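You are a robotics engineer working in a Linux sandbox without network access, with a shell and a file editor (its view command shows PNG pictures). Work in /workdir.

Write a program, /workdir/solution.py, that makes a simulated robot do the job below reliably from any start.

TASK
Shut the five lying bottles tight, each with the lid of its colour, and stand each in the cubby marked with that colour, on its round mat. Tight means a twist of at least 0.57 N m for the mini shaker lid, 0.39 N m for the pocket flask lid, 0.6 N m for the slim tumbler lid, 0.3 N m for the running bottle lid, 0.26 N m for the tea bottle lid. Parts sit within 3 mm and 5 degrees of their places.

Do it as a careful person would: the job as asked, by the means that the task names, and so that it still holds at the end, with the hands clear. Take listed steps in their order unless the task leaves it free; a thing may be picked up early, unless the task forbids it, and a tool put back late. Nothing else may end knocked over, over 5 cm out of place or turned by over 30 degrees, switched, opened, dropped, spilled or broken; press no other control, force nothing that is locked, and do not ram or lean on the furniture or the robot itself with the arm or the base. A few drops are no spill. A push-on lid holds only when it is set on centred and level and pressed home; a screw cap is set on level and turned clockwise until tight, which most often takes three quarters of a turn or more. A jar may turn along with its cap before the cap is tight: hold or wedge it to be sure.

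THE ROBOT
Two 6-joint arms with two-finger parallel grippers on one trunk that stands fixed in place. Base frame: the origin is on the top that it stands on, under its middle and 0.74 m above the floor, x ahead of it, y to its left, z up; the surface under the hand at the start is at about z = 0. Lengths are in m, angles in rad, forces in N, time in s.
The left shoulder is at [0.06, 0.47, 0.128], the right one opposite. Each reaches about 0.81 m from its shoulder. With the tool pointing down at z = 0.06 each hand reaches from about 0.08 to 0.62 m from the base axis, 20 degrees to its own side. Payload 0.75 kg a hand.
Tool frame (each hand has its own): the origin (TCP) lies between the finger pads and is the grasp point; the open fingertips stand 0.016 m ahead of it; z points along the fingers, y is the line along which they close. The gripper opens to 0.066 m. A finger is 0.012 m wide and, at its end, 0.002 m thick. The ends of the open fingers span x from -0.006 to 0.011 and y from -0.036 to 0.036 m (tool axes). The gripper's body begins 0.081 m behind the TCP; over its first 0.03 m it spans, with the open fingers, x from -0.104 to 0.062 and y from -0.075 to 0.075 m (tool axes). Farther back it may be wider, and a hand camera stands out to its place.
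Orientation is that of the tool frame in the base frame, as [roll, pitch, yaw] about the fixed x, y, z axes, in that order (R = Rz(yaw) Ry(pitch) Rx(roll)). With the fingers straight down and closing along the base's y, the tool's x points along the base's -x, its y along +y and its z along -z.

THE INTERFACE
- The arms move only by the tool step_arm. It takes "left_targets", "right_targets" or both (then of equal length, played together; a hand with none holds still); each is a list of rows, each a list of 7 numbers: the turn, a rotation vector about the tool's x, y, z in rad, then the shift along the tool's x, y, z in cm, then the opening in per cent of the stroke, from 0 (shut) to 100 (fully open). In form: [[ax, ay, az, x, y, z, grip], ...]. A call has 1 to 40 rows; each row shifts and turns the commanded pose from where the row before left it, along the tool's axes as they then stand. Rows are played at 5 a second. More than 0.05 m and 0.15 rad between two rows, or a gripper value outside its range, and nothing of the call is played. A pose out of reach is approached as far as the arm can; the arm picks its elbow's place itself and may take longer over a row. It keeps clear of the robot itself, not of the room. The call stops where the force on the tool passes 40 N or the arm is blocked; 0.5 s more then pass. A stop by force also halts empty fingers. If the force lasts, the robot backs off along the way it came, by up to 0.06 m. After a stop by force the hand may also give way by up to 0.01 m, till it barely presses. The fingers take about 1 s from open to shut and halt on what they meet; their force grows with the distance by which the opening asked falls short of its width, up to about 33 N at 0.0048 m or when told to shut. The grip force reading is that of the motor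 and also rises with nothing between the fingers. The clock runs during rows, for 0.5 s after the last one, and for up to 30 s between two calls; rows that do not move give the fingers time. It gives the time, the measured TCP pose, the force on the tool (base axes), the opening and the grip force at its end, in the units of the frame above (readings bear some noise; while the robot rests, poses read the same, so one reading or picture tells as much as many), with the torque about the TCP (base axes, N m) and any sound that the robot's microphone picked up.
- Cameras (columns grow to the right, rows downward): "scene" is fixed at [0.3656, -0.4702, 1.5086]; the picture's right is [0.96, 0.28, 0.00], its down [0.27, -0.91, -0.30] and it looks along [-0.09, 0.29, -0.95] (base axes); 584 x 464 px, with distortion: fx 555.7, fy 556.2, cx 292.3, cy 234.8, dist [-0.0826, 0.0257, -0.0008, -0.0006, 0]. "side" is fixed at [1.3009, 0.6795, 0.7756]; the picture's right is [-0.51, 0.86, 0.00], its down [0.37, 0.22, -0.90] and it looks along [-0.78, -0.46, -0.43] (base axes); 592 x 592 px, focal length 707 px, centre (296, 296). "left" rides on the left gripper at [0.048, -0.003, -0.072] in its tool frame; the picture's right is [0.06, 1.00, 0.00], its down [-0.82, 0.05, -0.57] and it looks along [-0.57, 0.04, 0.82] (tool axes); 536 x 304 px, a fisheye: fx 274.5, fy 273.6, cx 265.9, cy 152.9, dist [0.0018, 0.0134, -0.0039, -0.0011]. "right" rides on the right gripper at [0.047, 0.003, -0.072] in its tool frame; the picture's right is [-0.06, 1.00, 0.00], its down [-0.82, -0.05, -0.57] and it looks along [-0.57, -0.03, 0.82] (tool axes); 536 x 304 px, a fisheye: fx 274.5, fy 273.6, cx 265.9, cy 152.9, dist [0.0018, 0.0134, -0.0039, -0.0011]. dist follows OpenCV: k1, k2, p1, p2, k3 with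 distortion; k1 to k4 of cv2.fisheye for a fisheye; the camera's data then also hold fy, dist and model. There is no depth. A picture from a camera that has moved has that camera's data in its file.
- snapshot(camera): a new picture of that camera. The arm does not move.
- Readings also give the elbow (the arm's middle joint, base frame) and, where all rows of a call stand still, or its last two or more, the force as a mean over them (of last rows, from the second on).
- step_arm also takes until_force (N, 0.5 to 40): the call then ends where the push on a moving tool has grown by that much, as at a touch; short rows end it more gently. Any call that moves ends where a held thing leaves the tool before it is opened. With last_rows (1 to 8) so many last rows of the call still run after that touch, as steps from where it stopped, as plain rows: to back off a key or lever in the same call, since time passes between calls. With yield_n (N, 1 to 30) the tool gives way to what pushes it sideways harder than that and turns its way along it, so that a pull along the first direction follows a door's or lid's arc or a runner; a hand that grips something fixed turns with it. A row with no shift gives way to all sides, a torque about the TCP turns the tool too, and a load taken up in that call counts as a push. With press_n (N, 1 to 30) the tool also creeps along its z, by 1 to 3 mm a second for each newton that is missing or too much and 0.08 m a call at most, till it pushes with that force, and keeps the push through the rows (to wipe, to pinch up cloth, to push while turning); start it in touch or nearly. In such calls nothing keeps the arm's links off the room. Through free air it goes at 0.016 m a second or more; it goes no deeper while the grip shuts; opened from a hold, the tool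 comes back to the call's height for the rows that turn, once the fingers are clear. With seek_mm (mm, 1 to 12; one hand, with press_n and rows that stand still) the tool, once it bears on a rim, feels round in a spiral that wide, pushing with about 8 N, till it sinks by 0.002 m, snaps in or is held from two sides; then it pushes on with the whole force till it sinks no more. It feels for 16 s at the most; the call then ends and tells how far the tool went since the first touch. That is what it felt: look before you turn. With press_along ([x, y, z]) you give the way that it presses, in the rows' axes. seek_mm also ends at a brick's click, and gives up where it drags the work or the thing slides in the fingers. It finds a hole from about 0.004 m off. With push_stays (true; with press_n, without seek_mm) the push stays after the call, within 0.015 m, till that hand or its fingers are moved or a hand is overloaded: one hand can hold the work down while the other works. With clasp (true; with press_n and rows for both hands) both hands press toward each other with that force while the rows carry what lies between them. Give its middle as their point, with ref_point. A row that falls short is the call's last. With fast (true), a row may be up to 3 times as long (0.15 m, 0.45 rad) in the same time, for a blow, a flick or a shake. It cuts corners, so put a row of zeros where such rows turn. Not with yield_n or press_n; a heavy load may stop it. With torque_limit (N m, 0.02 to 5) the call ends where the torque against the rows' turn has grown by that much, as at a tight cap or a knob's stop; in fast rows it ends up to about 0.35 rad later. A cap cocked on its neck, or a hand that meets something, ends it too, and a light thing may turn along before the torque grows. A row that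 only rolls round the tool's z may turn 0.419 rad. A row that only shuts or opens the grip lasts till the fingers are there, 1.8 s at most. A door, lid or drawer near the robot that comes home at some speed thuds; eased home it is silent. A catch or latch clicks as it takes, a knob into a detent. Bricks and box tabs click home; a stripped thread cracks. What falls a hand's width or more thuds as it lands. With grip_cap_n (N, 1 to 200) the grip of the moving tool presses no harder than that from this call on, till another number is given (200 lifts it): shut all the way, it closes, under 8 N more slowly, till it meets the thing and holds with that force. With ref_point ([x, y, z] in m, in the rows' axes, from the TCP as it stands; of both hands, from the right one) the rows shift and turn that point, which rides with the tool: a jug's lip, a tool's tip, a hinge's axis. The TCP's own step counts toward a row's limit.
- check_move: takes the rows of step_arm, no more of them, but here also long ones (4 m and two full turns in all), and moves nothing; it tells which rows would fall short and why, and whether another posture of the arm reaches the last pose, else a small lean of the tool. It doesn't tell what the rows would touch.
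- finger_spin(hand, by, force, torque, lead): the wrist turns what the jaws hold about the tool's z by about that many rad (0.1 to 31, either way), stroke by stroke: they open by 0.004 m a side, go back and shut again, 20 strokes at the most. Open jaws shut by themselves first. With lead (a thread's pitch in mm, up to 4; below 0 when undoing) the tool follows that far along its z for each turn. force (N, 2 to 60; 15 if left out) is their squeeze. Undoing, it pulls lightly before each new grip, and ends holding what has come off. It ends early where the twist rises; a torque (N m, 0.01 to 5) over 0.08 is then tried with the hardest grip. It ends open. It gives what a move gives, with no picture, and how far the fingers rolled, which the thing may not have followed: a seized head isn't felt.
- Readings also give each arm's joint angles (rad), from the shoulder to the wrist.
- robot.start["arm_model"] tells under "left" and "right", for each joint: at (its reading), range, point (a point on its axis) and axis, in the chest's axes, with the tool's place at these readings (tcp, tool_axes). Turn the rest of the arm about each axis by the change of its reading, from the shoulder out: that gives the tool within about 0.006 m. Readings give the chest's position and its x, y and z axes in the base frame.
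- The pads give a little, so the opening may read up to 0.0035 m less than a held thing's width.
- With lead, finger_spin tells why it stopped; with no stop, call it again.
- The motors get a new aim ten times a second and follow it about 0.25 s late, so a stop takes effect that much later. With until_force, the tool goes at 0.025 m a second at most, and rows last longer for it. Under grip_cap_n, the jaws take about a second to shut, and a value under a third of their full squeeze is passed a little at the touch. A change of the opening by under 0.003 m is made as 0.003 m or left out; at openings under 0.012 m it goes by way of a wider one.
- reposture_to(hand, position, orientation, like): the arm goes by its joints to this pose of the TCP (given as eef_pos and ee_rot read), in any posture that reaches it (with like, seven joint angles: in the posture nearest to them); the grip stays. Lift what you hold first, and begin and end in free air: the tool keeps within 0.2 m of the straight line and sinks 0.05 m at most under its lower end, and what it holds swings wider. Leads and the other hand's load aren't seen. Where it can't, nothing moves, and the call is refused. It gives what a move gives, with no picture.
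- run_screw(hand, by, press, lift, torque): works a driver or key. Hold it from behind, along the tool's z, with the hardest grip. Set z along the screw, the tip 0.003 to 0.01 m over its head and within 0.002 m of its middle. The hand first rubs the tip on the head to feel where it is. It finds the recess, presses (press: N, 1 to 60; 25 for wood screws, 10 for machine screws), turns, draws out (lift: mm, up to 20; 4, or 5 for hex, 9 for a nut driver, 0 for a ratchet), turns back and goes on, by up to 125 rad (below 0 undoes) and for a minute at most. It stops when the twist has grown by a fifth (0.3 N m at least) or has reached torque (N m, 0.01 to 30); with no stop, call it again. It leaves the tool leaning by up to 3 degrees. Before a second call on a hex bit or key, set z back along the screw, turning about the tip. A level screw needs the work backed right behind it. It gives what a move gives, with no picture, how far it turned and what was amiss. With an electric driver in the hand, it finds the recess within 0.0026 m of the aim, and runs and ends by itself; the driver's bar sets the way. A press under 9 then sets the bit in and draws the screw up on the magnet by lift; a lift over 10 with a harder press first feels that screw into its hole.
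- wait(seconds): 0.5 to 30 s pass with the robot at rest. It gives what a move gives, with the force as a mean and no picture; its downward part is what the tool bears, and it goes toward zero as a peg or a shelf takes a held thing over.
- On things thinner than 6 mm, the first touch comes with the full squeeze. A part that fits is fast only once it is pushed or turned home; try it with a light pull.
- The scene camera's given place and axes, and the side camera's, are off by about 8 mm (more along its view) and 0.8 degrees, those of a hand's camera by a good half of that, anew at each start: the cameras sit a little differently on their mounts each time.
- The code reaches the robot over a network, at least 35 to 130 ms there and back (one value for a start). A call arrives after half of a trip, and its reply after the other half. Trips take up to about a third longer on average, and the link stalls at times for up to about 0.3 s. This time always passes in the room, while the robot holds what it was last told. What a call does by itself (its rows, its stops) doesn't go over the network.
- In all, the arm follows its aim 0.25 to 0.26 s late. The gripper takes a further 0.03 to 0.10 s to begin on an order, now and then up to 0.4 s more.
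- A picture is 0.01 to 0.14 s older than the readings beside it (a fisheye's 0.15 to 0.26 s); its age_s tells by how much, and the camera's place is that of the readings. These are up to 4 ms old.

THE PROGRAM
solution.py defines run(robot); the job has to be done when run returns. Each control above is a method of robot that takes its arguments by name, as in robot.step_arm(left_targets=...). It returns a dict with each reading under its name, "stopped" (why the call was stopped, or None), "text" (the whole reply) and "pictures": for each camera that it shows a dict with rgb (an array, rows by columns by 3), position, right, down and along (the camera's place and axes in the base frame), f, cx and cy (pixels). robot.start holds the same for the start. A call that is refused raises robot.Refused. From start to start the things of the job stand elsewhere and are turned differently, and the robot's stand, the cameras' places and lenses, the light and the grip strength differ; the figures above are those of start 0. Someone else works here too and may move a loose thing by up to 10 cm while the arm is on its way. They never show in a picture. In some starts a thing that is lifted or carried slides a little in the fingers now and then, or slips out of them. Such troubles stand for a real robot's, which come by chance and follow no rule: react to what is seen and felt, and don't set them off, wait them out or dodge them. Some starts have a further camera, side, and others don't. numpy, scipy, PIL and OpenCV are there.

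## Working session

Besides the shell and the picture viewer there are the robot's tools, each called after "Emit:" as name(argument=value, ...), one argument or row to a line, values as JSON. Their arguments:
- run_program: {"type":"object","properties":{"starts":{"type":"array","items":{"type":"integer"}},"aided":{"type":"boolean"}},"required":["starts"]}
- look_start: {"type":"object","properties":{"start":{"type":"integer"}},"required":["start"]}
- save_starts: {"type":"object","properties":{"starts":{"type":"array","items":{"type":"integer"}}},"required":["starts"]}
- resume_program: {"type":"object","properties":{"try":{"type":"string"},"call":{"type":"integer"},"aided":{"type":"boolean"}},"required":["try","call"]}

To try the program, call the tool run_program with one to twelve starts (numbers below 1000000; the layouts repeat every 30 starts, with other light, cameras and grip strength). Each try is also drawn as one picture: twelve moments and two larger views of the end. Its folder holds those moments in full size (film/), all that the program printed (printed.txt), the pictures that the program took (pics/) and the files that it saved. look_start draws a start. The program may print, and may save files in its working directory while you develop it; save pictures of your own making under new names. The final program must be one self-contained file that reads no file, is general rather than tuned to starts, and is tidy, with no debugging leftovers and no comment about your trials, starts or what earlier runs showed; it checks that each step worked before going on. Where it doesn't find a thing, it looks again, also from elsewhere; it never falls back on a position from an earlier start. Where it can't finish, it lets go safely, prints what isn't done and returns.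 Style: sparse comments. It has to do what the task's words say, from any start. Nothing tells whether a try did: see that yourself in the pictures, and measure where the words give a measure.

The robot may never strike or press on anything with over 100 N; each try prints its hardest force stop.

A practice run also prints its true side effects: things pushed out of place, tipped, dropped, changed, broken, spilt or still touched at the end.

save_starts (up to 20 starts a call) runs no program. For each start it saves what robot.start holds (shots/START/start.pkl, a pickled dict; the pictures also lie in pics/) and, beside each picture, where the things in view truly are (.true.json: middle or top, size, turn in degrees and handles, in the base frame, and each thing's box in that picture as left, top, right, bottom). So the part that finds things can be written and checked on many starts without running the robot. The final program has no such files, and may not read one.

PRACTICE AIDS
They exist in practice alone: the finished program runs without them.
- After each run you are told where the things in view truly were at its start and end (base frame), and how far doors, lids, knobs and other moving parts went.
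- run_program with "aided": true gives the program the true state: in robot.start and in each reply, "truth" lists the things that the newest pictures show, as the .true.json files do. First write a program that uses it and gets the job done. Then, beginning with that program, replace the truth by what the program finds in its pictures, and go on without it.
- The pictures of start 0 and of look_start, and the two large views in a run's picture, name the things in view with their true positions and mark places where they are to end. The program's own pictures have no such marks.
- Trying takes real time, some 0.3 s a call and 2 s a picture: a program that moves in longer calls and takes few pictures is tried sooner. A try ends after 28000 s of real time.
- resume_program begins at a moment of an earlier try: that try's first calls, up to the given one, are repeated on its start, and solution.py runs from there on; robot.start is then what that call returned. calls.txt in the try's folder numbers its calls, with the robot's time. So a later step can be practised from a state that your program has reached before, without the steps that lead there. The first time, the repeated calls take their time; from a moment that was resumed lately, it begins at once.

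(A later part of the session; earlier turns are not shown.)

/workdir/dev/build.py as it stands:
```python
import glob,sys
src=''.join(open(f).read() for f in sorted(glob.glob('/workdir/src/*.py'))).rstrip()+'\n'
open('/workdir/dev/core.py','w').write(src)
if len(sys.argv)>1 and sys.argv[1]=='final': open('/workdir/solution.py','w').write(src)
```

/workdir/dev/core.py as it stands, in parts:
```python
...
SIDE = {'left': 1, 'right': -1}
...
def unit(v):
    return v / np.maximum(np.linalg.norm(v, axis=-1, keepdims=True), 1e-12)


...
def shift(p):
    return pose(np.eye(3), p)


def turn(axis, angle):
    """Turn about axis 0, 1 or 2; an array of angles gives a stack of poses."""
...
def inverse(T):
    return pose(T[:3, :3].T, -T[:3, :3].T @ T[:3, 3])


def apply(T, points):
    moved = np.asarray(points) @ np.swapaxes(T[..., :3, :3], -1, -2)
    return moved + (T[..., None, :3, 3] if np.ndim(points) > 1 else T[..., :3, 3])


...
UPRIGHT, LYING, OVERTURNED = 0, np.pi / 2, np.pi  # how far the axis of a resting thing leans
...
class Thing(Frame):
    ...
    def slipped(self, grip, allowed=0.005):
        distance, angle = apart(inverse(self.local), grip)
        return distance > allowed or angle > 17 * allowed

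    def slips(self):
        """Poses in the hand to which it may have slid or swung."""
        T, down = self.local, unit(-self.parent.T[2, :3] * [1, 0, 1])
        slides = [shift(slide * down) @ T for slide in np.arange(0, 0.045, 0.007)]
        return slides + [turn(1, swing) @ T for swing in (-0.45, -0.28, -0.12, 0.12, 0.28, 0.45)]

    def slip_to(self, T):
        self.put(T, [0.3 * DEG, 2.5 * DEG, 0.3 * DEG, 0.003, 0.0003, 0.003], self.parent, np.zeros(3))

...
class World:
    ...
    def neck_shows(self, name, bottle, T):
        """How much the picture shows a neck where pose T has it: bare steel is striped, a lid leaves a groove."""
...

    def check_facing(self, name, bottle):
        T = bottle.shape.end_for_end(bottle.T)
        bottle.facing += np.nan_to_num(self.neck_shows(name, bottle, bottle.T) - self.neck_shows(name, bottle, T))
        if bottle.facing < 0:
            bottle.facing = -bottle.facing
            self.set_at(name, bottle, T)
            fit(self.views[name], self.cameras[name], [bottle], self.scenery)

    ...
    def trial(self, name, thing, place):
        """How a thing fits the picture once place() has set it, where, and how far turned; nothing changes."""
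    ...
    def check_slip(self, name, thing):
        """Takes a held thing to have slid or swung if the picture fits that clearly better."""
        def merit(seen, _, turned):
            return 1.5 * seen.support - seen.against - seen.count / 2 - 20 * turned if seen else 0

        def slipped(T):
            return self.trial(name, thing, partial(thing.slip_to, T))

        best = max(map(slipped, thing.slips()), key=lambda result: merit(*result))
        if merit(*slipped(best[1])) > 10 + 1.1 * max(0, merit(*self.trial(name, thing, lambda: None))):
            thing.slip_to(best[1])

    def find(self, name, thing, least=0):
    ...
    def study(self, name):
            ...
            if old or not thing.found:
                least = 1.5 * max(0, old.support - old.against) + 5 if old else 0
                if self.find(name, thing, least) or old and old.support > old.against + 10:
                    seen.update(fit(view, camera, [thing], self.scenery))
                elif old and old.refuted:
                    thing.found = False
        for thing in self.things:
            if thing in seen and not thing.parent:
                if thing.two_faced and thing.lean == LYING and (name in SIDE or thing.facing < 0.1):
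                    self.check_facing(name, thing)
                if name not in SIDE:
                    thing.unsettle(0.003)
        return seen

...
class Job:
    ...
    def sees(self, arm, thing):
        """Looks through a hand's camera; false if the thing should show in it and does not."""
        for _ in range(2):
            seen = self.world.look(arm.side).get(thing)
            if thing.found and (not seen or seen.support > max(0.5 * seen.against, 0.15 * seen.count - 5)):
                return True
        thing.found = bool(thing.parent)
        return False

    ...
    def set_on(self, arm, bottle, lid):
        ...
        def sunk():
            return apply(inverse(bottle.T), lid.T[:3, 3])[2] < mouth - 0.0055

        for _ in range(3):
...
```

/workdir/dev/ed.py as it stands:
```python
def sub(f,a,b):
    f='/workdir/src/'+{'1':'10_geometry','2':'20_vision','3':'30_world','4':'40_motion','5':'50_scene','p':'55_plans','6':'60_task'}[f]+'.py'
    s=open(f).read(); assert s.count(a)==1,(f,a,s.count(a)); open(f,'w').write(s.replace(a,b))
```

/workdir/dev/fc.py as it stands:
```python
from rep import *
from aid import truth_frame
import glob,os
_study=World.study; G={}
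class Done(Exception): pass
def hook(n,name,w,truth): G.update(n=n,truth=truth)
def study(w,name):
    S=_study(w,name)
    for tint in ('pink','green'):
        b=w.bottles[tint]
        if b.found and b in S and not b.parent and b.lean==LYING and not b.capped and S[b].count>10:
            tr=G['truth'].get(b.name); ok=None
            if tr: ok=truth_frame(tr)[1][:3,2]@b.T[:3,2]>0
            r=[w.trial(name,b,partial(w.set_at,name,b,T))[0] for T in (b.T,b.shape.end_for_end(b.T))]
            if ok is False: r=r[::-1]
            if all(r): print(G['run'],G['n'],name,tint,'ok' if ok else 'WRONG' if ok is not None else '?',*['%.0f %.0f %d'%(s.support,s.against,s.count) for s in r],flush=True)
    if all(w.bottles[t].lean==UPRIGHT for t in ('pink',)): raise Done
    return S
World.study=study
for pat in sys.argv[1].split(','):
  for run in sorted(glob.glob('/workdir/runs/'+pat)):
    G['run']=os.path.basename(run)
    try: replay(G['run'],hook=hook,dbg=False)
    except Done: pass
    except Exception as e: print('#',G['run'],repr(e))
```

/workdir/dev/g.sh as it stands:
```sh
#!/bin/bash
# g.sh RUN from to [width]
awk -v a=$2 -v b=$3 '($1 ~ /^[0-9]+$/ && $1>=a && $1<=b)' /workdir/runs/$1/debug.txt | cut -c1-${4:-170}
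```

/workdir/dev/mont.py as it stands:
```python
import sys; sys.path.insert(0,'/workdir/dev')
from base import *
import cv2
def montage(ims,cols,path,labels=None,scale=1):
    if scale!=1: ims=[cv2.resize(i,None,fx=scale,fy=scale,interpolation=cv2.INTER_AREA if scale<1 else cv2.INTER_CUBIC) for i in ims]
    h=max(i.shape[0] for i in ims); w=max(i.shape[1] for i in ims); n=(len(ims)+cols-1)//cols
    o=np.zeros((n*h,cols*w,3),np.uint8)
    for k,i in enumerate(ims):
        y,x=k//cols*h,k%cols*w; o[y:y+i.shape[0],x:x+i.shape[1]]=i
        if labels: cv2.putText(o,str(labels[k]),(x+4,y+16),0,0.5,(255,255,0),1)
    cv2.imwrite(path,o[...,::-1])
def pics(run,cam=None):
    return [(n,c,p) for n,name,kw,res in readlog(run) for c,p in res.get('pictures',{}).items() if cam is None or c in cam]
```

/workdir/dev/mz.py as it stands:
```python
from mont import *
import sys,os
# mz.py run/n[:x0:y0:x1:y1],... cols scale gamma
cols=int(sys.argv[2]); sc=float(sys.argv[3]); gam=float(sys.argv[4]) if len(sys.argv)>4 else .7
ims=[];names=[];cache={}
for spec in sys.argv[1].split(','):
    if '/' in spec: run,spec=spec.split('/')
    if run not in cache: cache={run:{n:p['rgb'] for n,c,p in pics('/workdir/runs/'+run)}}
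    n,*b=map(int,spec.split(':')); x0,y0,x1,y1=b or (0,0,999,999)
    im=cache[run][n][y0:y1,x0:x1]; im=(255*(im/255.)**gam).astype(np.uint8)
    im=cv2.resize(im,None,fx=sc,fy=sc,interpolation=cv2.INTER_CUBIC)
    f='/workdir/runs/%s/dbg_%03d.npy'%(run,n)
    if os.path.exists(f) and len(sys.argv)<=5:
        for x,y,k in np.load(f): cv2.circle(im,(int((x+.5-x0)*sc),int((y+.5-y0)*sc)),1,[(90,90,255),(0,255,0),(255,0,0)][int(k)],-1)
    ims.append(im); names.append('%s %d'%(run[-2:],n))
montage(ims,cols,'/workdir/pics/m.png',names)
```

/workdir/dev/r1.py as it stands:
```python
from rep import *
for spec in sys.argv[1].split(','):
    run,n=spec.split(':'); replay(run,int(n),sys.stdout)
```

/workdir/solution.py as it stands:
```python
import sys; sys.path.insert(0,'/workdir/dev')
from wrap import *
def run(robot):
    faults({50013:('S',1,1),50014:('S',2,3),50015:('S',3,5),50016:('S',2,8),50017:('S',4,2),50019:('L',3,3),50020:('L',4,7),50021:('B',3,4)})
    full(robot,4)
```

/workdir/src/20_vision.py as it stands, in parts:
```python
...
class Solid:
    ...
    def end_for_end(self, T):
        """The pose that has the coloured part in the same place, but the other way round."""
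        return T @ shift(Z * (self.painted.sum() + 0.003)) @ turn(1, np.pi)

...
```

```bash
cd /workdir/dev; sed -i 's/if tr: ok=truth_frame(tr)\[1\]\[:3,2\]@b.T\[:3,2\]>0/if tr: ok=bool(truth_frame(tr)[1][:3,2]@b.T[:3,2]>0)/' fc.py; export OMP_NUM_THREADS=1; (python3 fc.py '031*,029*' > fc1.txt 2>&1 &) ; (python3 fc.py '030*,028*' > fc2.txt 2>&1 &) ; grep -n -E "STEP|Setback|Not|event" ../runs/031_start50017/debug.txt | cut -c1-200 | head -50; grep -n -E "STEP|Setback|Not|event" ../runs/031_start50019/debug.txt | cut -c1-200 | head -50; cat ../src/40_motion.py
```

```text
11:18 STEP shut gr l 45.5 
65:72   event None stopped in row 2 (right hand): it sank and bears again, or is held from two sides; the commanded pose is now the measured one
85:102 STEP shelve grS r 205.8 
128:142 STEP shut or r 277.2 
193:219 STEP shelve orS r 431.2 
301:313 STEP shut cr r 575.9 
381:411 STEP shelve crS l 754.2 
452:473 STEP shut bl l 852.5 
522:555 STEP shelve blS r 1005.8 
536:568 Not: injected drop of blS row 2 of 17
546:580   event None stopped in row 3 (right hand): the force on the tool passed its limit at 41 N (the readings are from after the stop); the commanded pose is now the measured one
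547:580 Setback: the right arm was stopped: stopped in row 3 (right hand): the force on the tool passed its limit at 41 N (the readings are from after the stop); the commanded pose is now the measured
571:587 Setback: the pocket flask is not where it should be
590:591 Setback: the pocket flask is not where it should be
606:593   event None stopped in row 3 (right hand): the force on the tool passed its limit at 42 N (the readings are from after the stop); the commanded pose is now the measured one
607:593 Setback: the right arm was stopped: stopped in row 3 (right hand): the force on the tool passed its limit at 42 N (the readings are from after the stop); the commanded pose is now the measured
634:612 STEP move piL l 1124.2 
659:634 STEP shut pi r 1166.4 
756:739 STEP shelve piS l 1347.6 
791:773 Setback: nothing more is in sight and within reach
797:    step,plan=_next(j); say('STEP',step.__name__,short(plan[0]),plan[1][0],j.world.reading['clock'],'nudge'*bool(j.world.nudge)); return step,plan
819:791 Setback: nothing more is in sight and within reach
825:    step,plan=_next(j); say('STEP',step.__name__,short(plan[0]),plan[1][0],j.world.reading['clock'],'nudge'*bool(j.world.nudge)); return step,plan
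848:809 Setback: nothing more is in sight and within reach
854:    step,plan=_next(j); say('STEP',step.__name__,short(plan[0]),plan[1][0],j.world.reading['clock'],'nudge'*bool(j.world.nudge)); return step,plan
877:827 Setback: nothing more is in sight and within reach
883:    step,plan=_next(j); say('STEP',step.__name__,short(plan[0]),plan[1][0],j.world.reading['clock'],'nudge'*bool(j.world.nudge)); return step,plan
899:829 Not done: the pocket flask is not on its mat.
11:18 STEP move grL r 44.9 
43:46 STEP shut or r 92.9 
88:91 Not: injected drop of orL row 3 of 14
93:96 Setback: the tea bottle lid is not where it should be
124:122 STEP move or r 238.0 
154:149 STEP shut cr r 293.3 
249:261 STEP shelve crS l 492.5 
337:337 STEP shut gr l 611.3 
406:418 STEP shelve grS r 759.6 
488:490 STEP move blL r 871.2 
515:513 STEP shut bl l 910.5 
591:600 STEP shelve blS r 1083.9 
637:641 STEP move piL l 1157.9 
665:668 STEP shut pi r 1215.3 
741:754 STEP shelve piS l 1367.7 
795:803 Setback: nothing more is in sight and within reach
801:    step,plan=_next(j); say('STEP',step.__name__,short(plan[0]),plan[1][0],j.world.reading['clock'],'nudge'*bool(j.world.nudge)); return step,plan
823:821 Setback: nothing more is in sight and within reach
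829:    step,plan=_next(j); say('STEP',step.__name__,short(plan[0]),plan[1][0],j.world.reading['clock'],'nudge'*bool(j.world.nudge)); return step,plan
852:839 Setback: nothing more is in sight and within reach
858:    step,plan=_next(j); say('STEP',step.__name__,short(plan[0]),plan[1][0],j.world.reading['clock'],'nudge'*bool(j.world.nudge)); return step,plan
881:857 Setback: nothing more is in sight and within reach
887:    step,plan=_next(j); say('STEP',step.__name__,short(plan[0]),plan[1][0],j.world.reading['clock'],'nudge'*bool(j.world.nudge)); return step,plan
903:859 Not done: the tea bottle is not shut tight.
904:859 Not done: the tea bottle is not on its mat.
# ---------------------------------------------------------------- clearance and routes

class Trouble(Exception):
    """A step did not go as it should."""


def arm_cover():
    """Spheres round the left arm's links, in mm: link, x, y, z, radius, and the way they slide as the fingers open."""
    rows = []
    for s in (1, -1):
        rows += [(1, 60, 22 * s, 300, 34, 0), (1, 25, 20 * s, 295, 31, 0)]
        rows += [(2, 0, (28 - 22 * t) * s, 200 * t, 23, 0) for t in np.linspace(0.2, 1, 5)]
        rows += [(3, 3, 10 * s, z, 26, 0) for z in (235, 268, 300)] + [(3, 8 * s, -31, z, 16, 0) for z in (212, 230)]
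        rows += [(5, x, y * s, -92, 20, 0) for x in (-12, 8) for y in (20, 57)]
        rows += [(5, -97, 10 * s, -111, 17, 0), (5, -75, 10 * s, -119, 16, 0)]
        rows += [(5, x, y * s, z, r, s) for x, y, z, r in (
            (4, 0, 12, 4.5), (4, 2, 3, 6), (2, 4.5, -10, 8), (-7, 10, -27, 9), (9, 10, -27, 9),
            (-14, 13, -48, 12), (12, 13, -48, 12), (0, 16, -66, 17))]
        rows += [(5, min(14 - z / 3, 27), min(1.3 - 0.47 * z, 19) * s, z, 6, s) for z in range(-14, -51, -6)]
    rows += [(1, 0, 0, z, 30, 0) for z in range(130, 280, 24)]
    rows += [(4, 0, 0, 35, 32, 0), (5, 0, 0, -140, 30, 0), (5, -8, 0, -105, 33, 0), (5, -48, 0, -118, 16, 0),
             (5, 50, 0, -80, 14, 0), (5, 30, 0, -82, 16, 0)]
    rows = np.array(rows)
    return rows[:, 0].astype(int), rows[:, 1:4] / 1000, rows[:, 4] / 1000, rows[:, 5]


COVER_LINK, COVER_AT, COVER_RADIUS, COVER_SLIDE = arm_cover()


def arm_spheres(side, q, width):
    F = link_frames(side, q)[..., COVER_LINK, :3, :]
    at = (COVER_AT + np.outer(COVER_SLIDE, Y) * width / 2) * [1, SIDE[side], 1]
    return np.einsum('...ij,...j->...i', F[..., :3], at) + F[..., 3], COVER_RADIUS


class Space:
    """How far one arm and its load stay from the table, the rack, the things and the other arm."""
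    SPAN, SLACK = 0.67, 0.004  # the fingertips are slimmer than their spheres

    def __init__(self, side, width, rack, things, other=None, load=None):
        self.side, self.width, self.other, self.berth = side, width, other, 0.0
        self.rack, self.things = (inverse(rack.T), rack.shape), [(inverse(T), *rest) for T, *rest in things]
        self.load = np.zeros((0, 4))
        if load:
            T, shape = load
            self.load = np.c_[apply(T, shape.spheres()[:, :3]), shape.spheres()[:, 3]]

    def gap(self, postures, landing=False):
        """At a landing the fingers and the load are meant to come near the table or the cubby's floor."""
        postures = np.asarray(postures)
        gaps = np.full(postures.shape[:-1], -1.0)
        valid = ((postures > LOW) & (postures < HIGH)).all(-1)
        q = postures[valid]
        if len(q):
            gaps[valid] = np.concatenate([self.measure(q[k:k + 300], landing) for k in range(0, len(q), 300)])
        return gaps

    def measure(self, q, landing):
        centres, radii = arm_spheres(self.side, q, self.width)
        centres = np.concatenate([centres, apply(forward(self.side, q), self.load[:, :3])], 1)
        radii, carried = np.r_[radii, self.load[:, 3]], np.ones(len(self.load), bool)
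        fingers = landing & np.r_[COVER_SLIDE != 0, ~carried]
        raised = centres + Z * 0.03 * (landing & np.r_[COVER_SLIDE != 0, carried] & (centres[..., 2] < 0.06))[..., None]
        near = [raised[..., 2], self.SPAN - np.abs(centres[..., 1]), self.rack[1].distance(apply(self.rack[0], raised))]
        near += [shape.distance(apply(T, centres)) + give * fingers - self.berth for T, shape, give in self.things]
        foot = np.linalg.norm(centres[..., :2] - shoulder(self.side)[:2], axis=-1) - 0.12
        near.append(np.where(np.r_[COVER_LINK > 2, carried], foot, 1))
        if self.other:
            near.append((cdist(centres.reshape(-1, 3), self.other[0]) - self.other[1]).min(1).reshape(len(q), -1))
        return (np.min(near, 0) - radii).min(1)

    def rating(self, poses, stretch=0.75):
        """The gap at landing poses, less a charge for a stretched arm and for joints near their ends."""
        q = solve_joints(self.side, poses)
        spare = np.minimum(q - LOW, HIGH - q).min(-1)
        charge = 0.25 * (stretch - q[..., 2]).clip(0) ** 2 + 0.1 * (0.12 - spare).clip(0)
        gap = self.gap(q, True)
        return np.minimum(gap, 0.02 + 0.05 * (gap - 0.02)) - np.nan_to_num(charge)


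def fill(corners, step=0.03):
    """Postures along the straight joint-space legs between corners."""
    legs = [np.linspace(a, b, 1 + max(1, int(np.ceil((np.abs(b - a) * REACH).max() / step / REACH[0]))))[1:]
            for a, b in zip(corners, corners[1:])]
    return np.vstack([corners[:1]] + legs)


REACH = np.array([0.55, 0.55, 0.45, 0.25, 0.25, 0.12])  # about how far a radian of each joint moves the hand


def route(space, start, goal, margin=0.025, keep_low=False):
    """A short way between two postures, bent by two random corners where the straight one is not clear."""
    if not followable(np.array([goal, goal])):
        raise Trouble('out of the reach of the %s arm' % space.side)
    ends = space.gap([start, goal])
    rng = np.random.default_rng(0)
    best, least = None, np.inf
    spread = np.array([1, 1, 1, 1.5, 1.2, 1.5])
    corners = np.array([start + (goal - start) / 3, goal + (start - goal) / 3])

    def cost(pair):
        path = fill([start, *pair, goal], 0.04)
        run = np.r_[0, np.cumsum(np.linalg.norm(np.diff(path, axis=0) * REACH, axis=1))]
        wanted = np.minimum(margin, np.minimum(ends[0] + 0.25 * run, ends[1] + 0.25 * (run[-1] - run)) - 0.002)
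        short = (wanted - space.gap(path)).clip(0)
        height = forward(space.side, path)[:, 2, 3].mean() * 3 * keep_low
        return run[-1] + height + 30 * short.max() + 5 * short.mean() * len(path) ** 0.5, short.max(), path

    for attempt in range(700):
        scale = rng.choice([0.05, 0.12, 0.3, 0.6])
        pair = corners + (attempt > 0) * scale * spread * rng.normal(size=(2, 6)) * (rng.random((2, 6)) < 0.5)
        if attempt % 10 == 1:
            pair = np.array([start, goal]) + rng.random() * np.array([0, -0.5, -0.1, 0, 0, 0])
        pair = pair.clip(LOW + 0.02, HIGH - 0.02)
        value, short, path = cost(pair)
        if value < least:
            corners, least, best = pair, value, (short, path)
        if best[0] == 0 and (attempt >= 120 or attempt == 0 and not keep_low):
            break
    if best[0] > margin / 2:
        raise Trouble('no clear way for the %s arm' % space.side)
    return best[1]


def straight(side, A, B):
    distance, angle = apart(A, B)
    shares = np.linspace(0, 1, 2 + int(max(distance / 0.008, angle / 0.04)))
    return solve_joints(side, np.array([between(A, B, share) for share in shares]))


def followable(path):
    return bool(((path > LOW) & (path < HIGH)).all() and np.abs(np.diff(path, axis=0)).max() < 0.4)


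# ---------------------------------------------------------------- moving an arm

def yielding(side, q):
    """How far each joint trails its aim through friction, and how far it droops under the arm's weight."""
    weight = np.linalg.norm(link_frames(side, q)[[2, 4, 5], :2, 3] - shoulder(side)[:2], axis=1) @ [7.2, 9.3, 4]
    return np.array([4, 0.5 + 1.35 * weight, 5.5, 3, 2, 4.5]) / 1000, np.array([0, 3.8 * weight, 0, 0, 0, 0]) / 1000


class Arm:
    FINEST = np.array([0.7, 1.2, 1.5, 2, 2, 3]) / 1000
    STIFFNESS = np.array([43, 265, 227, 78, 37, 10.4])  # of the joints, in N m a radian

    def __init__(self, world, side):
        self.world, self.side = world, side
        self.linkage = Linkage(world.belief, side, world.reading)
        self.tool = Frame(world.belief, np.eye(4), [0, 0, 0, 0.0003, 0.0003, 0.0015], self.linkage, Fingers(self.width))
        self.flank, self.opening, self.load = np.zeros(6), 100, None

    @property
    def width(self):
        return self.world.reading[self.side + '_width']

    @property
    def twist(self):
        """The torque against a clockwise roll."""
        return -self.T[:3, 2] @ self.world.reading[self.side + '_ft_torque']

    @property
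    def T(self):
        return self.tool.T

    @property
    def q(self):
        return solve_joints(self.side, self.T)

    @property
    def heading(self):
        """Where the side of a downward hand that has no camera points."""
        return bearing(-self.T[:3, 0])

    def spheres(self):
        return arm_spheres(self.side, self.q, self.width)

    def space(self):
        load = self.load and (self.load.local, self.load.shape)
        return self.world.space(self.side, [self.load], self.width, load, True)

    def to_read(self, postures):
        """What the joints read when the fingers truly are where these postures put them."""
        return solve_joints(self.side, forward(self.side, postures) @ inverse(self.tool.local)) - self.linkage.error

    def call(self, control, passed=(), **arguments):
        reading = self.world.reading = getattr(self.world.robot, control)(**arguments)
        self.linkage.advance([*passed, read_joints(reading, self.side)])
        other = self.world.arms[OTHER[self.side]]
        other.linkage.advance([read_joints(reading, other.side)])
        return reading

    def row(self, step):
        return np.r_[rotvec(step[:3, :3]), 100 * step[:3, 3], self.opening].round(6).tolist()

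    def play(self, postures, rest=1, opening=None, **options):
        """Runs the joints through postures, aiming past them by their friction; gives the reason of a stop.
        Before the fingers take a new opening the aim is eased, lest the arm creep on."""
        q, flank, aims = self.linkage.read, self.flank, []
        for posture in [q, *postures]:
            flank = np.clip(flank + (posture - q) / self.FINEST, -1, 1)
            friction, droop = yielding(self.side, posture)
            aims.append(posture + flank * friction - droop)
            q = posture
        if opening is not None:
            aims.append(q - droop)
        poses = forward(self.side, np.array(aims))
        rows = [self.row(inverse(A) @ B) for A, B in zip(poses, poses[1:])]
        self.opening = self.opening if opening is None else opening
        rows += [self.row(np.eye(4))] * rest
        stopped = self.call('step_arm', postures[:-1], **{self.side + '_targets': rows}, **options)['stopped']
        aimed = self.linkage.read if stopped or 'press_n' in options else aims[-1]
        self.flank = np.clip((aimed + droop - self.linkage.read) / friction, -1, 1)
        return stopped

    def follow(self, path, speed, **options):
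        """Runs along a path of true postures, easing in and out."""
        path = self.to_read(path)
        path += np.linspace(1, 0, len(path))[:, None] * (self.linkage.read - path[0])
        poses = forward(self.side, path)
        moves = np.array([apart(A, B) for A, B in zip(poses, poses[1:])])
        ticks = np.max([moves[:, 0] / (speed / 5), moves[:, 1] / 0.085, np.abs(np.diff(path, axis=0)).max(1) / 0.13], 0)
        clock = np.r_[0, np.cumsum(ticks + 1e-6)]
        count = int(np.ceil(clock[-1] + 1.5))
        pace = np.minimum(1, np.minimum(np.arange(count) + 1, count - np.arange(count)) / 2.5)
        when = np.cumsum(pace) / pace.sum() * clock[-1]
        postures = np.array([np.interp(when, clock, joint) for joint in path.T]).T
        for part in np.array_split(postures, 1 + count // 39):
            stopped = self.play(part, **options)
            if stopped:
                raise Trouble('the %s arm was stopped: %s' % (self.side, stopped))

    def glide(self, T, speed=0.06, **options):
        path = straight(self.side, self.T, T)
        if not followable(path):
            raise Trouble('the %s arm cannot go straight there' % self.side)
        self.follow(path, speed, **options)

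    def travel(self, T, margin=0.025):
        path = route(self.space(), self.q, solve_joints(self.side, T), margin, bool(self.load))
        self.follow(path, 0.13 if self.load else 0.17)

    def withdraw(self):
        """Backs straight out of a tight place, by the way that leaves the most room."""
        back, lengths = -self.T[:3, 2], np.arange(0, 0.1, 0.01)
        flat = back * [1, 1, 0]
        ways = unit(np.array([back, flat, flat + 0.2 * Z, back + Z, Z]))
        poses = placed(*(ways.T[..., None] * lengths)) @ self.T
        gaps = self.space().gap(solve_joints(self.side, poses))
        merit = 3 * np.minimum.accumulate(gaps, 1) + gaps.clip(max=0.02) - 0.02 * lengths
        way, length = np.unravel_index(merit.argmax(), merit.shape)
        if length:
            self.glide(poses[way, length], 0.04)

    def settle(self, T, within=0.001):
        """Nudges the arm till the tool is at T."""
        for _ in range(5):
            start = self.T
            distance, angle = apart(start, T)
            if distance < within and angle < 8 * within:
                return
            self.glide(T)
            pushed = np.linalg.norm(self.world.reading[self.side + '_contact_force'][:2]) > 20
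            stuck = pushed and apart(start, self.T)[0] < 0.0018
            if np.linalg.norm((self.T - T)[:2, 3]) > (0.0045 if stuck else 0.011):
                raise Trouble('the %s hand is held back' % self.side)

    def grip(self, width):
        self.play([], opening=min(100.0, 100 * float(width) / OPEN))

    def push(self, force):
        """Shifts the joints' aims so that the hand, held where it is, adds this force."""
        q = self.linkage.read
        T = forward(self.side, q)
        torques = force @ (about(T[:3, 3]) @ joint_screws(self.side, q))[3:]
        step = inverse(T) @ forward(self.side, q + torques / self.STIFFNESS / 3)
        self.call('step_arm', **{self.side + '_targets': [self.row(step)] * 3})

    def roll(self, angle, step, lead=0.0, **options):
        """Turns the wrist clockwise by steps, sinking by lead for each radian; gives the reason of a stop."""
        angles = np.linspace(0, angle, 2 + int(abs(angle) / step))[1:]
        postures = solve_joints(self.side, forward(self.side, self.linkage.read) @ placed(0, 0, lead * angles, angles))
        if not followable(np.vstack([self.linkage.read, postures])):
            raise Trouble('the %s wrist cannot turn that far' % self.side)
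        return self.play(postures, **options)
```

```bash
cd /workdir/dev; sh g.sh 031_start50017 555 612 220 | grep -v Traceback; sh g.sh 031_start50019 85 125 260 | grep -v -E "Traceback|glide"
```

```text
555 look scene d0.2 pi:33/1(-3,1,-0) 
555 STEP shelve blS r 1005.8 
556 > pick right blS
558 look right d0.2 rack:17/0 blS:117/2(-1,-1,0) piL:11/0(-1,-3,0) 
559   glide r [ 0.4 -0.7 -2.3 -0.2  0.2 -0.1] q3 1.71
560 look right d0.6 rack:17/0 blS:118/0(-1,-2,0) 
561   glide r [-0.1  0.3 -1.8 -0.4  0.4 -0.2] q3 1.71
562   glide r [ 0.1 -1.1  0.6 -0.2  0.  -0.2] q3 1.70
563 look right d0.6 rack:10/0 blS:147/0(-1,-1,0) 
563 > close_on right blS
564   glide r [-0.4 -0.6 -0.9 -0.2  0.2  0. ] q3 1.70
565   glide r [ 0.4  0.5  0.4  0.2 -0.  -0.1] q3 1.69
567   glide r [-0.5 -0.6 -6.8 -0.6  0.4  0.5] q3 1.67
568 look right d0.0 blS*:132/2(-2,-4,-1|2d) 
568 > carry_in right
568 Not: injected drop of blS row 2 of 17
570 look right d0.3 blS*:21/21(18,-23,31|10d) 
571   glide r [-0.5  2.1  2.6  1.1  0.4 -0.4] q3 1.69
572   glide r [-1.3  2.3  2.8  1.   0.4 -0.1] q3 1.69
573   glide r [-1.6  2.2  2.9  1.   0.5  0. ] q3 1.69
574   glide r [-1.8  1.9  2.9  1.   0.5  0.2] q3 1.69
575   glide r [-1.7  0.9  2.8  0.7  0.   0.4] q3 1.69
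577 look right d0.2 blS*:20/33(11,-25,30|12d) 
578   glide r [-0.6 -2.2  4.9 -0.2 -0.6 -0.4] q3 1.77
579   glide r [-0.9 -1.3  4.4 -0.2  0.6 -0.3] q3 1.76
580   event None stopped in row 3 (right hand): the force on the tool passed its limit at 41 N (the readings are from after the stop); the commanded pose is now the measured one
580 Setback: the right arm was stopped: stopped in row 3 (right hand): the force on the tool passed its limit at 41 N (the readings are from after the stop); the commanded pose is now the measured one
580 > let_go
580 > free_hand left
581   glide l [ 1.   0.  -4.  -0.3  0.7 -0.1] q3 1.34
581 > free_hand right
583   glide r [-1.  -0.6 -0.1 -0.2 -0.2  0.1] q3 1.73
584 > put_aside right
584 > stand right
586 look right d0.1 blS*:2/42(-3,-24,28|13d) 
587 look right d0.0 blS*:2/42(-3,-24,28|13d) 
587 Setback: the pocket flask is not where it should be
587 > free_hand right
588 > put_aside right
588 > stand right
590 look right d0.0 blS*:1/42(-6,-30,26|15d) 
591 look right d0.0 blS*:4/44(-6,-30,26|15d) 
591 Setback: the pocket flask is not where it should be
591 > free_hand right
592 > put_down_here right
593   event None stopped in row 3 (right hand): the force on the tool passed its limit at 42 N (the readings are from after the stop); the commanded pose is now the measured one
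593 Setback: the right arm was stopped: stopped in row 3 (right hand): the force on the tool passed its limit at 42 N (the readings are from after the stop); the commanded pose is now the measured one
593 > release right
595   glide r [-0.6  0.8  1.3  0.3 -0.8 -0.2] q3 1.87
596 > survey
597 look scene d0.5 pi:45/2(-3,-0,-0) blS:41/0(120,98,-0|180d) piL:25/0(-1,-3,0) 
599 look left d0.0  
601 look left d0.4 piL:31/1(-0,-1,0) 
603 look left d1.0 rack:123/2 pi:21/1(-4,0,-0) 
606 look right d0.4 pi:29/6(-5,-0,-0) 
608 look right d0.9 pi:40/0(-5,0,-0) piL:29/0(-1,-2,0) 
610 look right d1.1 rack:138/0 pi:12/0(-5,-1,-0) 
611 > next_step
612 look scene d0.5 pi:45/1(-3,-0,-0) blS:40/0(120,98,-0|180d) piL:23/1(-1,-3,0) 
612 STEP move piL l 1124.2 
612 > pick left piL
85 look right d0.5 bl:34/1(4,3,-0) or:56/3(5,1,0) crL:11/1(5,2,0) 
85 > close_on right or
91 > set_on left or orL
91 Not: injected drop of orL row 3 of 14
93 look left d0.8 rack:38/0 gr:9/1(7,3,-1) or*:35/0(6,1,2) orL*:0/25(-103,-195,161) 
95 look left d0.2 rack:43/0 bl:13/0(5,2,-0) cr:11/0(7,1,0) gr:7/1(7,3,-1) or*:19/0(6,2,2) orL*:2/12(-94,-233,160) 
96 look left d0.2 rack:43/0 bl:11/0(5,2,-0) cr:11/0(7,1,0) or*:19/1(6,2,2) orL*:3/12(-94,-233,160) 
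96 Setback: the tea bottle lid is not where it should be
96 > let_go
96 > free_hand left
97 > release left
99 > free_hand right
100 > release right
106 > survey
107 look scene d1.0 pi:55/0(6,1,-0) bl:52/0(5,2,-0) cr:45/1(6,1,0) gr:53/0(6,1,-1) or:17/0(5,2,0) piL:26/0(6,1,0) blL:52/0(6,2,0) crL:24/0(6,2,0) grL:27/0(4,2,0) 
109 look left d0.4 rack:10/0 bl:64/0(6,4,-0) gr:68/0(6,2,-1) crL:15/0(6,3,0) 
111 look left d0.2 bl:55/0(6,3,-0) cr:19/0(6,2,0) gr:54/0(6,2,-1) or:13/1(4,3,0) piL:30/0(6,2,0) crL:21/0(6,2,0) 
113 look left d0.6 rack:174/1 pi:30/0(5,1,-0) bl:44/0(5,3,-0) cr:16/0(5,3,0) or:23/1(5,3,0) crL:29/1(6,2,0) grL:13/4(4,-0,0) 
116 look right d0.6 rack:16/0 pi:70/1(5,2,-0) cr:15/0(5,2,0) blL:24/0(5,1,0) grL:26/0(4,1,0) 
118 look right d0.1 pi:61/1(5,2,-0) cr:65/0(5,1,0) or:20/0(5,3,0) piL:26/0(5,2,0) grL:18/0(3,1,0) 
120 look right d0.7 rack:150/13 pi:22/1(5,2,-0) bl:32/14(5,3,-0) cr:21/0(5,1,0) gr:24/1(5,1,-1) or:34/2(5,3,0) blL:33/0(5,2,0) crL:17/3(6,2,0) 
121 > next_step
122 look scene d0.7 pi:55/0(6,2,-0) bl:52/0(5,3,-0) cr:45/1(6,1,0) gr:53/0(6,1,-1) or:18/0(5,2,0) piL:26/0(6,1,0) blL:52/0(5,2,0) crL:24/0(6,2,0) grL:27/0(4,2,0) 
122 STEP move or r 238.0 
122 > pick right or
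124 look right d0.7 rack:15/0 bl:23/2(5,2,-0) or:57/0(5,1,0) crL:14/1(5,2,0) 
```

```bash
cd /workdir/dev; grep -n -E "orL" ../runs/031_start50019/debug.txt | sed -E 's/^([0-9]+):([0-9]+) (look [a-z]+)?.*( orL[^ ]*| MISS orL).*/\2 \3 \4/' | awk '$1>95' | tr '\n' ';' | cut -c1-2500; echo; OMP_NUM_THREADS=1 python3 mz.py 031_start50019/107,109,111,122 2 1.2 0.8 x; wc -l fc1.txt fc2.txt
```

```text
96 look left  orL*:3/12(-94,-233,160);149 look scene  orL;152 look left  orL:33/14(6,2,0);154 look left  orL:30/13(7,2,0);157 look left  orL:34/13(7,2,0);165 look left  orL:34/8(8,2,0);185 look right  orL:10/4(7,3,0);193 look right  orL:42/8(7,3,0);242 look right  orL:25/1(6,4,0);260 look right  orL:24/9(6,4,0);261 look scene  orL:17/6(-5,-10,25|90d);337 look scene  orL:16/7(-6,-11,25|90d);418 look scene  orL:16/7(-6,-12,25|90d);421 look right  orL:5/3(-7,-16,25|90d);423 look right  orL:9/3(-8,-19,25|90d);431 look right  orL:8/3(-9,-21,25|90d);490 look scene  orL:19/10(-8,-13,25|90d);513 look scene  orL:20/7(-7,-12,25|90d);529 look left  orL:2/10(-7,-12,25|90d);531 look left  orL:7/9(-7,-12,25|90d);534 look left  orL:9/3(-3,-5,25|90d);600 look scene  orL:19/7(-6,-10,25|90d);603 look right  orL;605 look right  orL;609 look right  orL;612 look right  orL;614 look right  orL;617 look right  orL;619 look right  orL;621 look right  orL;625 look right  orL;631 look right  orL;637 look right  orL;639 look right  orL;641 look scene  orL:19/9(21,-2,25|90d);658 look left  orL:4/8(21,-2,25|90d);667 look left  orL;668 look scene  orL;670 look left  orL;672 look left  orL;675 look left  orL;681 look left  orL;684 look right  orL;686 look right  orL;691 look right  orL;698 look right  orL;700 look right  orL;708 look right  orL;715 look left  orL;717 look left  orL;720 look left  orL;753 look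 right  orL;754 look scene  orL:19/9(21,-2,25|90d);803 look scene  orL:9/0(23,1,25|90d);806 look scene  orL:20/7(21,-3,25|90d);808 look left  orL:18/19(21,-3,25|90d);810 look left  orL:10/11(21,-3,25|90d);817 look right  orL:14/22(21,-3,25|90d);819 look right  orL:13/11(21,-3,25|90d);821 look scene  orL:21/7(20,-4,25|90d);824 look scene  orL:20/7(20,-4,25|90d);826 look left  orL:9/8(20,-4,25|90d);828 look left  orL:15/11(20,-4,25|90d);835 look right  orL:2/11(20,-4,25|90d);837 look right  orL:15/12(20,-4,25|90d);839 look scene  orL:21/8(20,-4,25|90d);842 look scene  orL:20/8(20,-5,25|90d);846 look left  orL:28/10(-12,-2,25|90d);848 look left  orL:11/17(-12,-2,25|90d);855 look right  orL;857 look scene  orL:19/9(20,-2,25|90d);

  19 fc1.txt
  14 fc2.txt
  33 total
```

View /workdir/pics/m.png

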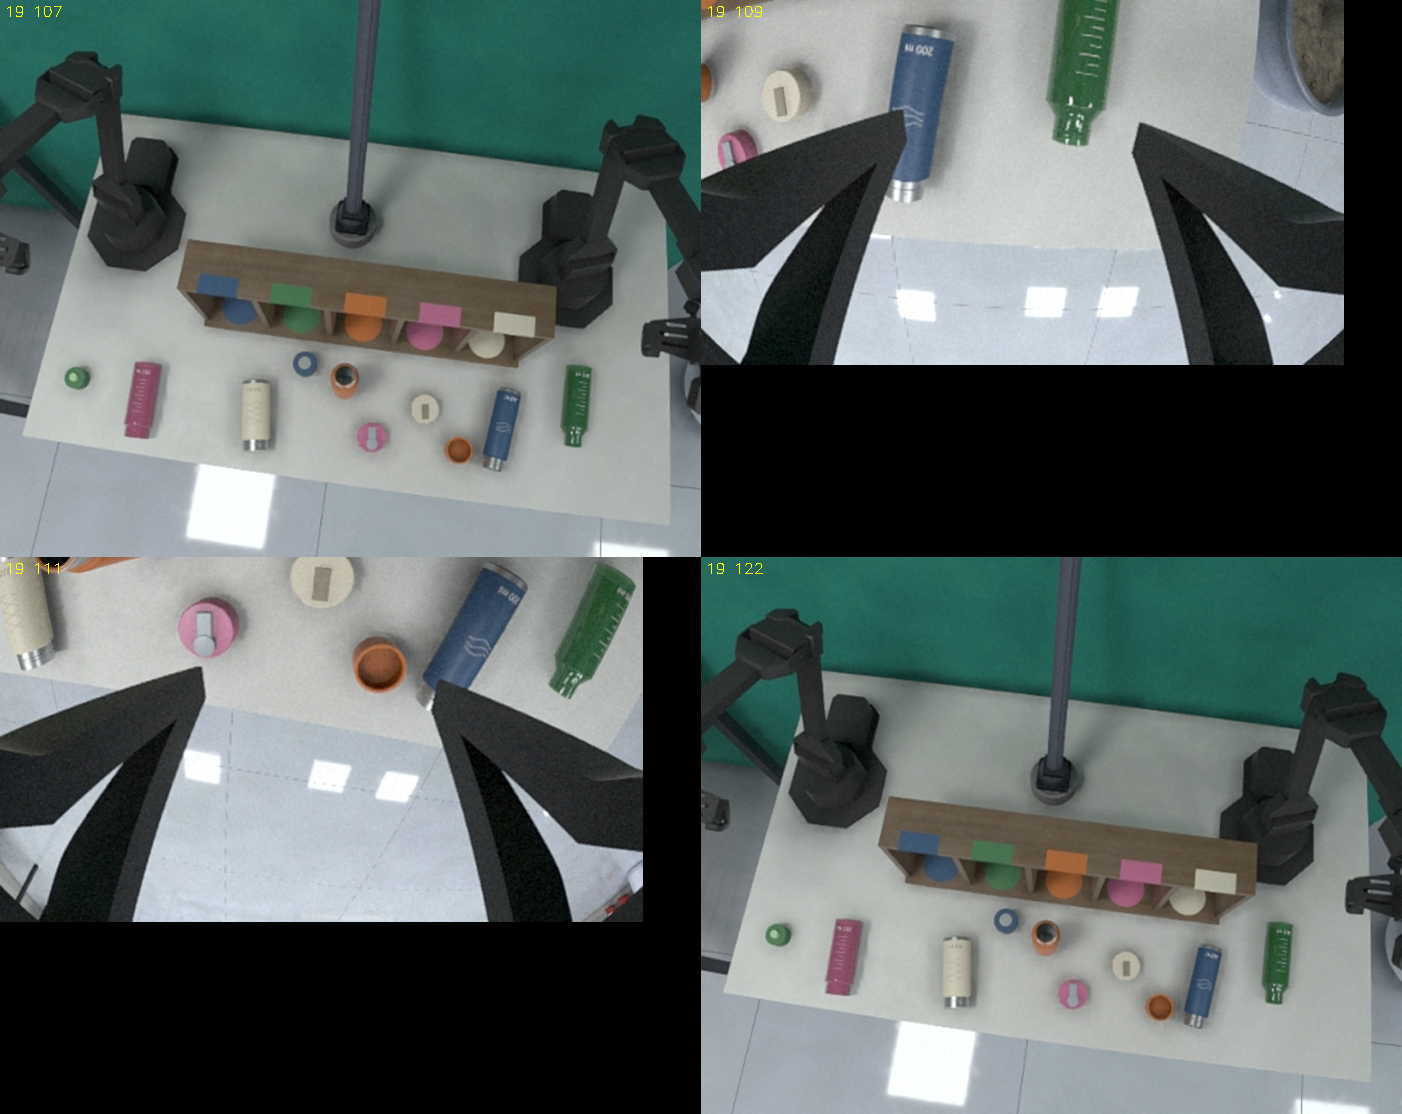

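```bash
cd /workdir/dev; sleep 560; cut -d' ' -f1 fc1.txt fc2.txt | uniq | wc -l; pgrep -f fc.py
```

```text
20
11843
11845
```

```bash
cd /workdir/dev; sleep 500; cut -d' ' -f1 fc1.txt fc2.txt | uniq | wc -l; pgrep -f fc.py; cat > fc2.py <<'E'
import numpy as np,collections
R=[l.split() for f in ('fc1.txt','fc2.txt') for l in open(f) if l[0]!='#']
for tint in ('pink','green'):
  for cam in ('fixed','hand'):
    rows=[r for r in R if r[3]==tint and (r[2] in('left','right'))==(cam=='hand')]
    A=np.array([[float(x) for x in r[5:]] for r in rows])
    print(tint,cam,len(A),'wrong',sum(r[4]=='WRONG' for r in rows))
    s,a,c,S,AA,C=A.T
    for nm,d in (('s-a',s-a-S+AA),('s-a-c/2',s-a-c/2-(S-AA-C/2)),('s-a-c',s-a-c-(S-AA-C)),('frac',50*((s-a)/c-(S-AA)/C)),('-a',AA-a)):
        print('  ',nm,np.percentile(d,[0,2,10,50,90]).round(1),'neg',(d<0).sum(),'<-3',(d<-3).sum())
E
python3 fc2.py; grep '^#' fc1.txt fc2.txt
```

```text
34
11843
11845
pink fixed 248 wrong 4
   s-a [-37.  -5.   3.  11.  19.] neg 14 <-3 6
   s-a-c/2 [-17.   -1.6   2.5  10.5  18. ] neg 11 <-3 3
   s-a-c [-9.  -1.   3.  10.  18.3] neg 8 <-3 1
   frac [-22.2  -3.1   3.3  13.3  20.3] neg 11 <-3 5
   -a [-5.  -1.   1.   3.5  7. ] neg 10 <-3 1
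pink hand 593 wrong 12
   s-a [-26.  -5.  -1.  10.  46.] neg 61 <-3 15
   s-a-c/2 [-25.5  -5.5  -0.5  10.   44. ] neg 71 <-3 20
   s-a-c [-25.  -6.  -1.  10.  42.] neg 66 <-3 26
   frac [-28.6 -10.   -0.5  15.1  27.2] neg 71 <-3 41
   -a [-12.  -2.   0.   4.  22.] neg 37 <-3 7
green fixed 181 wrong 0
   s-a [-4.  4. 22. 29. 43.] neg 1 <-3 1
   s-a-c/2 [-1.5  4.3 21.5 29.  38. ] neg 1 <-3 0
   s-a-c [ 0.   3.6 21.  29.  37. ] neg 0 <-3 0
   frac [ 0.   6.9 25.  29.6 37.8] neg 0 <-3 0
   -a [-1.  1. 10. 13. 18.] neg 1 <-3 0
green hand 492 wrong 0
   s-a [-12.  -3.   1.  15.  52.] neg 24 <-3 7
   s-a-c/2 [-14.5  -4.1   0.6  15.   48.5] neg 42 <-3 14
   s-a-c [-17.  -5.   0.  15.  47.] neg 40 <-3 21
   frac [-23.3 -12.    0.5  22.6  39.2] neg 41 <-3 31
   -a [-7. -1.  0.  7. 24.] neg 20 <-3 3
```

```bash
cd /workdir/dev; sleep 330; cat > fc3.py <<'E'
import numpy as np,collections
R=[l.split() for f in ('fc1.txt','fc2.txt') for l in open(f) if l[0]!='#']
for tint in ('pink','green'):
  G=collections.defaultdict(list)
  for r in R:
    if r[3]==tint:
        s,a,c,S,AA,C=map(float,r[5:]); G[r[0]].append((s-a-c/2-(S-AA-C/2),int(r[1])))
  out=[]
  for k,v in G.items():
    cs=np.cumsum([x for x,n in v]); sur=[c for c,(x,n) in zip(cs,v) if n<=18]
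    out.append((cs[-1],k,cs.min(),sur[-1] if sur else 0))
  print(tint,len(out)); [print('  %s end %.0f min %.0f survey %.0f'%(k,e,m,s)) for e,k,m,s in sorted(out)[:6]]
  print('  by min',[(k[-5:],round(m),round(s)) for e,k,m,s in sorted(out,key=lambda o:o[2])[:6]])
E
python3 fc3.py; pgrep -f fc.py
```

```text
pink 45
  029_start19009 end 97 min 5 survey 64
  028_start9028 end 146 min 11 survey 96
  030_start40045 end 179 min 2 survey 56
  031_start50016 end 201 min 9 survey 98
  028_start6017 end 206 min 17 survey 81
  030_start38018 end 207 min 4 survey 66
  by min [('t1019', -10, 34), ('50015', -5, 64), ('40045', 2, 56), ('40045', 4, 60), ('38018', 4, 66), ('38018', 4, 62)]
green 45
  030_start30000 end 138 min 41 survey 138
  031_start40045 end 153 min 29 survey 150
  030_start40045 end 157 min 29 survey 154
  028_start6017 end 165 min 38 survey 165
  030_start31021 end 165 min 36 survey 165
  029_start11005 end 167 min 38 survey 167
  by min [('15020', 17, 105), ('50021', 20, 132), ('33003', 21, 134), ('14023', 22, 142), ('17013', 23, 144), ('32012', 24, 147)]
11843
11845
```

```bash
cd /workdir/dev; pkill -f fc.py; cat > hs.py <<'E'
import re,glob,sys
n=0
for f in sorted(glob.glob('/workdir/runs/02[89]*/debug.txt')+glob.glob('/workdir/runs/03*/debug.txt')):
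    last=''
    for l in open(f):
        p=l.split()
        if len(p)>2 and p[1]=='>' and p[2] in('carry_in','seat','set_on','screw','pick','stand','put_aside'): last=p[2]
        if len(p)>2 and p[1]=='look':
            for m in re.finditer(r'(\w+)\*:(\d+)/(\d+)(\S*)',l):
                s,a=int(m[2]),int(m[3]); n+=1
                if a>4+0.5*s and '50015' not in f: print(f.split('/')[3],p[0],p[2],last,m[0])
print(n)
E
python3 hs.py | cut -c1-110 | head -70
```

```text
030_start31021 597 left seat crS*:33/22
030_start33003 501 left set_on crL*:28/22
031_start50013 124 right carry_in grS*:23/33(12,-11,22|21d)
031_start50016 268 left carry_in crS*:3/77(7,15,21|21d)
031_start50016 269 left carry_in crS*:2/76(7,16,20|21d)
031_start50016 274 left stand crS*:0/71(10,13,24|12d)
031_start50017 570 right carry_in blS*:21/21(18,-23,31|10d)
031_start50017 577 right carry_in blS*:20/33(11,-25,30|12d)
031_start50017 586 right stand blS*:2/42(-3,-24,28|13d)
031_start50017 587 right stand blS*:2/42(-3,-24,28|13d)
031_start50017 590 right stand blS*:1/42(-6,-30,26|15d)
031_start50017 591 right stand blS*:4/44(-6,-30,26|15d)
031_start50019 93 left set_on orL*:0/25(-103,-195,161)
031_start50019 95 left set_on orL*:2/12(-94,-233,160)
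031_start50019 96 left set_on orL*:3/12(-94,-233,160)
031_start50020 171 right set_on grL*:3/14(1,67,170)
4087
```

```bash
cd /workdir/dev; cat > e1.py <<'E'
from ed import sub
sub('5','''    def slips(self):
        """Poses in the hand to which it may have slid or swung."""
        T, down = self.local, unit(-self.parent.T[2, :3] * [1, 0, 1])
        slides = [shift(slide * down) @ T for slide in np.arange(0, 0.045, 0.007)]
        return slides + [turn(1, swing) @ T for swing in (-0.45, -0.28, -0.12, 0.12, 0.28, 0.45)]
''','''    def slips(self, both):
        """Poses in the hand to which it may have slid or swung, or both."""
        down = unit(-self.parent.T[2, :3] * [1, 0, 1])
        ways = itertools.product(np.arange(0, 0.045, 0.007), (-0.45, -0.28, -0.12, 0, 0.12, 0.28, 0.45))
        return [turn(1, swing) @ shift(slide * down) @ self.local for slide, swing in ways if bool(slide * swing) == both]
''')
sub('5','''        best = max(map(slipped, thing.slips()), key=lambda result: merit(*result))
        if merit(*slipped(best[1])) > 10 + 1.1 * max(0, merit(*self.trial(name, thing, lambda: None))):
            thing.slip_to(best[1])
''','''        for both in (False, True):
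            kept = self.trial(name, thing, lambda: None)
            if not both or kept[0] and kept[0].doubtful:
                best = max(map(slipped, thing.slips(both)), key=lambda result: merit(*result))
                if merit(*slipped(best[1])) > 10 + 1.1 * max(0, merit(*kept)):
                    thing.slip_to(best[1])
''')
sub('5','''    def check_facing(self, name, bottle):
        T = bottle.shape.end_for_end(bottle.T)
        bottle.facing += np.nan_to_num(self.neck_shows(name, bottle, bottle.T) - self.neck_shows(name, bottle, T))
        if bottle.facing < 0:
''','''    def outline_shows(self, name, bottle, T):
        seen = self.trial(name, bottle, partial(self.set_at, name, bottle, T))[0]
        return (seen.support - seen.against - seen.count / 2) / 300 if seen else np.nan

    def check_facing(self, name, bottle):
        """Takes a lying bottle to point the other way once the pictures so far speak for that."""
        T, shows = bottle.shape.end_for_end(bottle.T), self.neck_shows if bottle.two_faced else self.outline_shows
        bottle.facing += np.nan_to_num(shows(name, bottle, bottle.T) - shows(name, bottle, T))
        if bottle.facing < 0:
''')
sub('5','''                if thing.two_faced and thing.lean == LYING and (name in SIDE or thing.facing < 0.1):
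''','''                if thing.lean == LYING and not thing.is_lid and (name in SIDE or thing.facing < 0.1):
''')
sub('6','''            return apply(inverse(bottle.T), lid.T[:3, 3])[2] < mouth - 0.0055
''','''            return lid.T[2, 3] - min(bottle.T[2, 3], 0.002) < mouth - 0.0055
''')
sub('6','''            if thing.found and (not seen or seen.support > max(0.5 * seen.against, 0.15 * seen.count - 5)):
''','''            weight = 1.1 if thing.parent else 0.5
            if thing.found and (not seen or seen.support > max(weight * seen.against, 0.15 * seen.count - 5)):
''')
E
python3 e1.py; python3 build.py; export OMP_NUM_THREADS=1; (python3 r1.py 031_start50015:20 | cut -c1-200) & (python3 r1.py 031_start50017:592 | tail -8 | cut -c1-200); wait
```

```text
3 look scene pi:60/2(-2,-1,-0) bl:46/1(0,1,-0) cr:36/2(-2,-0,0) gr:47/1(-1,0,-1) or:39/3(-1,-0,-0) piL:27/0(-1,0,-0) blL:51/0(-1,-0,0) crL:24/2(0,0,-0) grL:27/0(-2,1,-1) orL:54/0(-1,-0,0)
5 look left bl:64/0(1,-0,-0) gr:93/0(0,-0,-1) piL:11/0(0,2,-0) crL:8/0(0,2,-0)
7 look left bl:53/1(1,1,-0) gr:35/0(-1,1,-1) piL:19/0(-0,1,-1) blL:31/0(0,-1,0) crL:24/1(1,2,-0) grL:23/0(0,0,-1) orL:52/0(-0,1,0)
9 look left rack:174/0 pi:23/3(-0,1,-0) bl:44/0(0,1,-0) cr:15/2(-1,1,0) gr:13/0(-1,0,-1) or:22/2(1,4,-0) crL:19/0(0,1,-0) orL:27/0(-1,0,0)
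12 look right rack:31/0 pi:8/17(1,1,-0) cr:30/0(-1,1,0) or:69/0(-1,1,-0)
14 look right pi:53/0(0,1,-0) bl:20/0(0,0,-0) cr:18/0(-1,1,0) or:36/0(-1,2,-0) piL:21/0(-0,1,-1) blL:50/3(-0,0,0) grL:26/0(-1,1,-1) orL:50/0(-1,0,0)
16 look right rack:174/0 bl:35/3(0,0,-0) cr:71/0(-0,0,0) gr:33/1(-1,0,-1) or:28/0(-0,0,-0) blL:50/0(-0,-0,0)
18 look scene pi:59/0(0,-0,-0) bl:44/1(0,1,-0) cr:36/2(-0,-0,0) gr:47/1(-1,1,-1) or:40/2(0,0,-0) piL:26/0(0,-0,-1) blL:51/0(-0,-0,0) crL:23/2(1,1,-0) grL:27/0(-1,1,-1) orL:54/0(-1,0,0)
20 look right cr:10/0(-0,1,0) piL:20/0(-1,-0,-1) blL:13/0(0,1,0) grL:55/0(-0,1,-1)
563 look right rack:10/0 blS:146/0(-1,-0,0)
568 look right blS*:132/2(-1,-1,-1)
570 look right blS*:21/21(12,-12,32|-9)
577 look right blS*:20/33(3,-13,32|-10)
586 look right blS*:2/42(-9,-11,31|-13)
587 look right blS*:2/43(-9,-11,31|-13)
590 look right blS*:1/42(-11,-12,29|-14)
591 look right blS*:4/44(-11,-12,29|-14)
```

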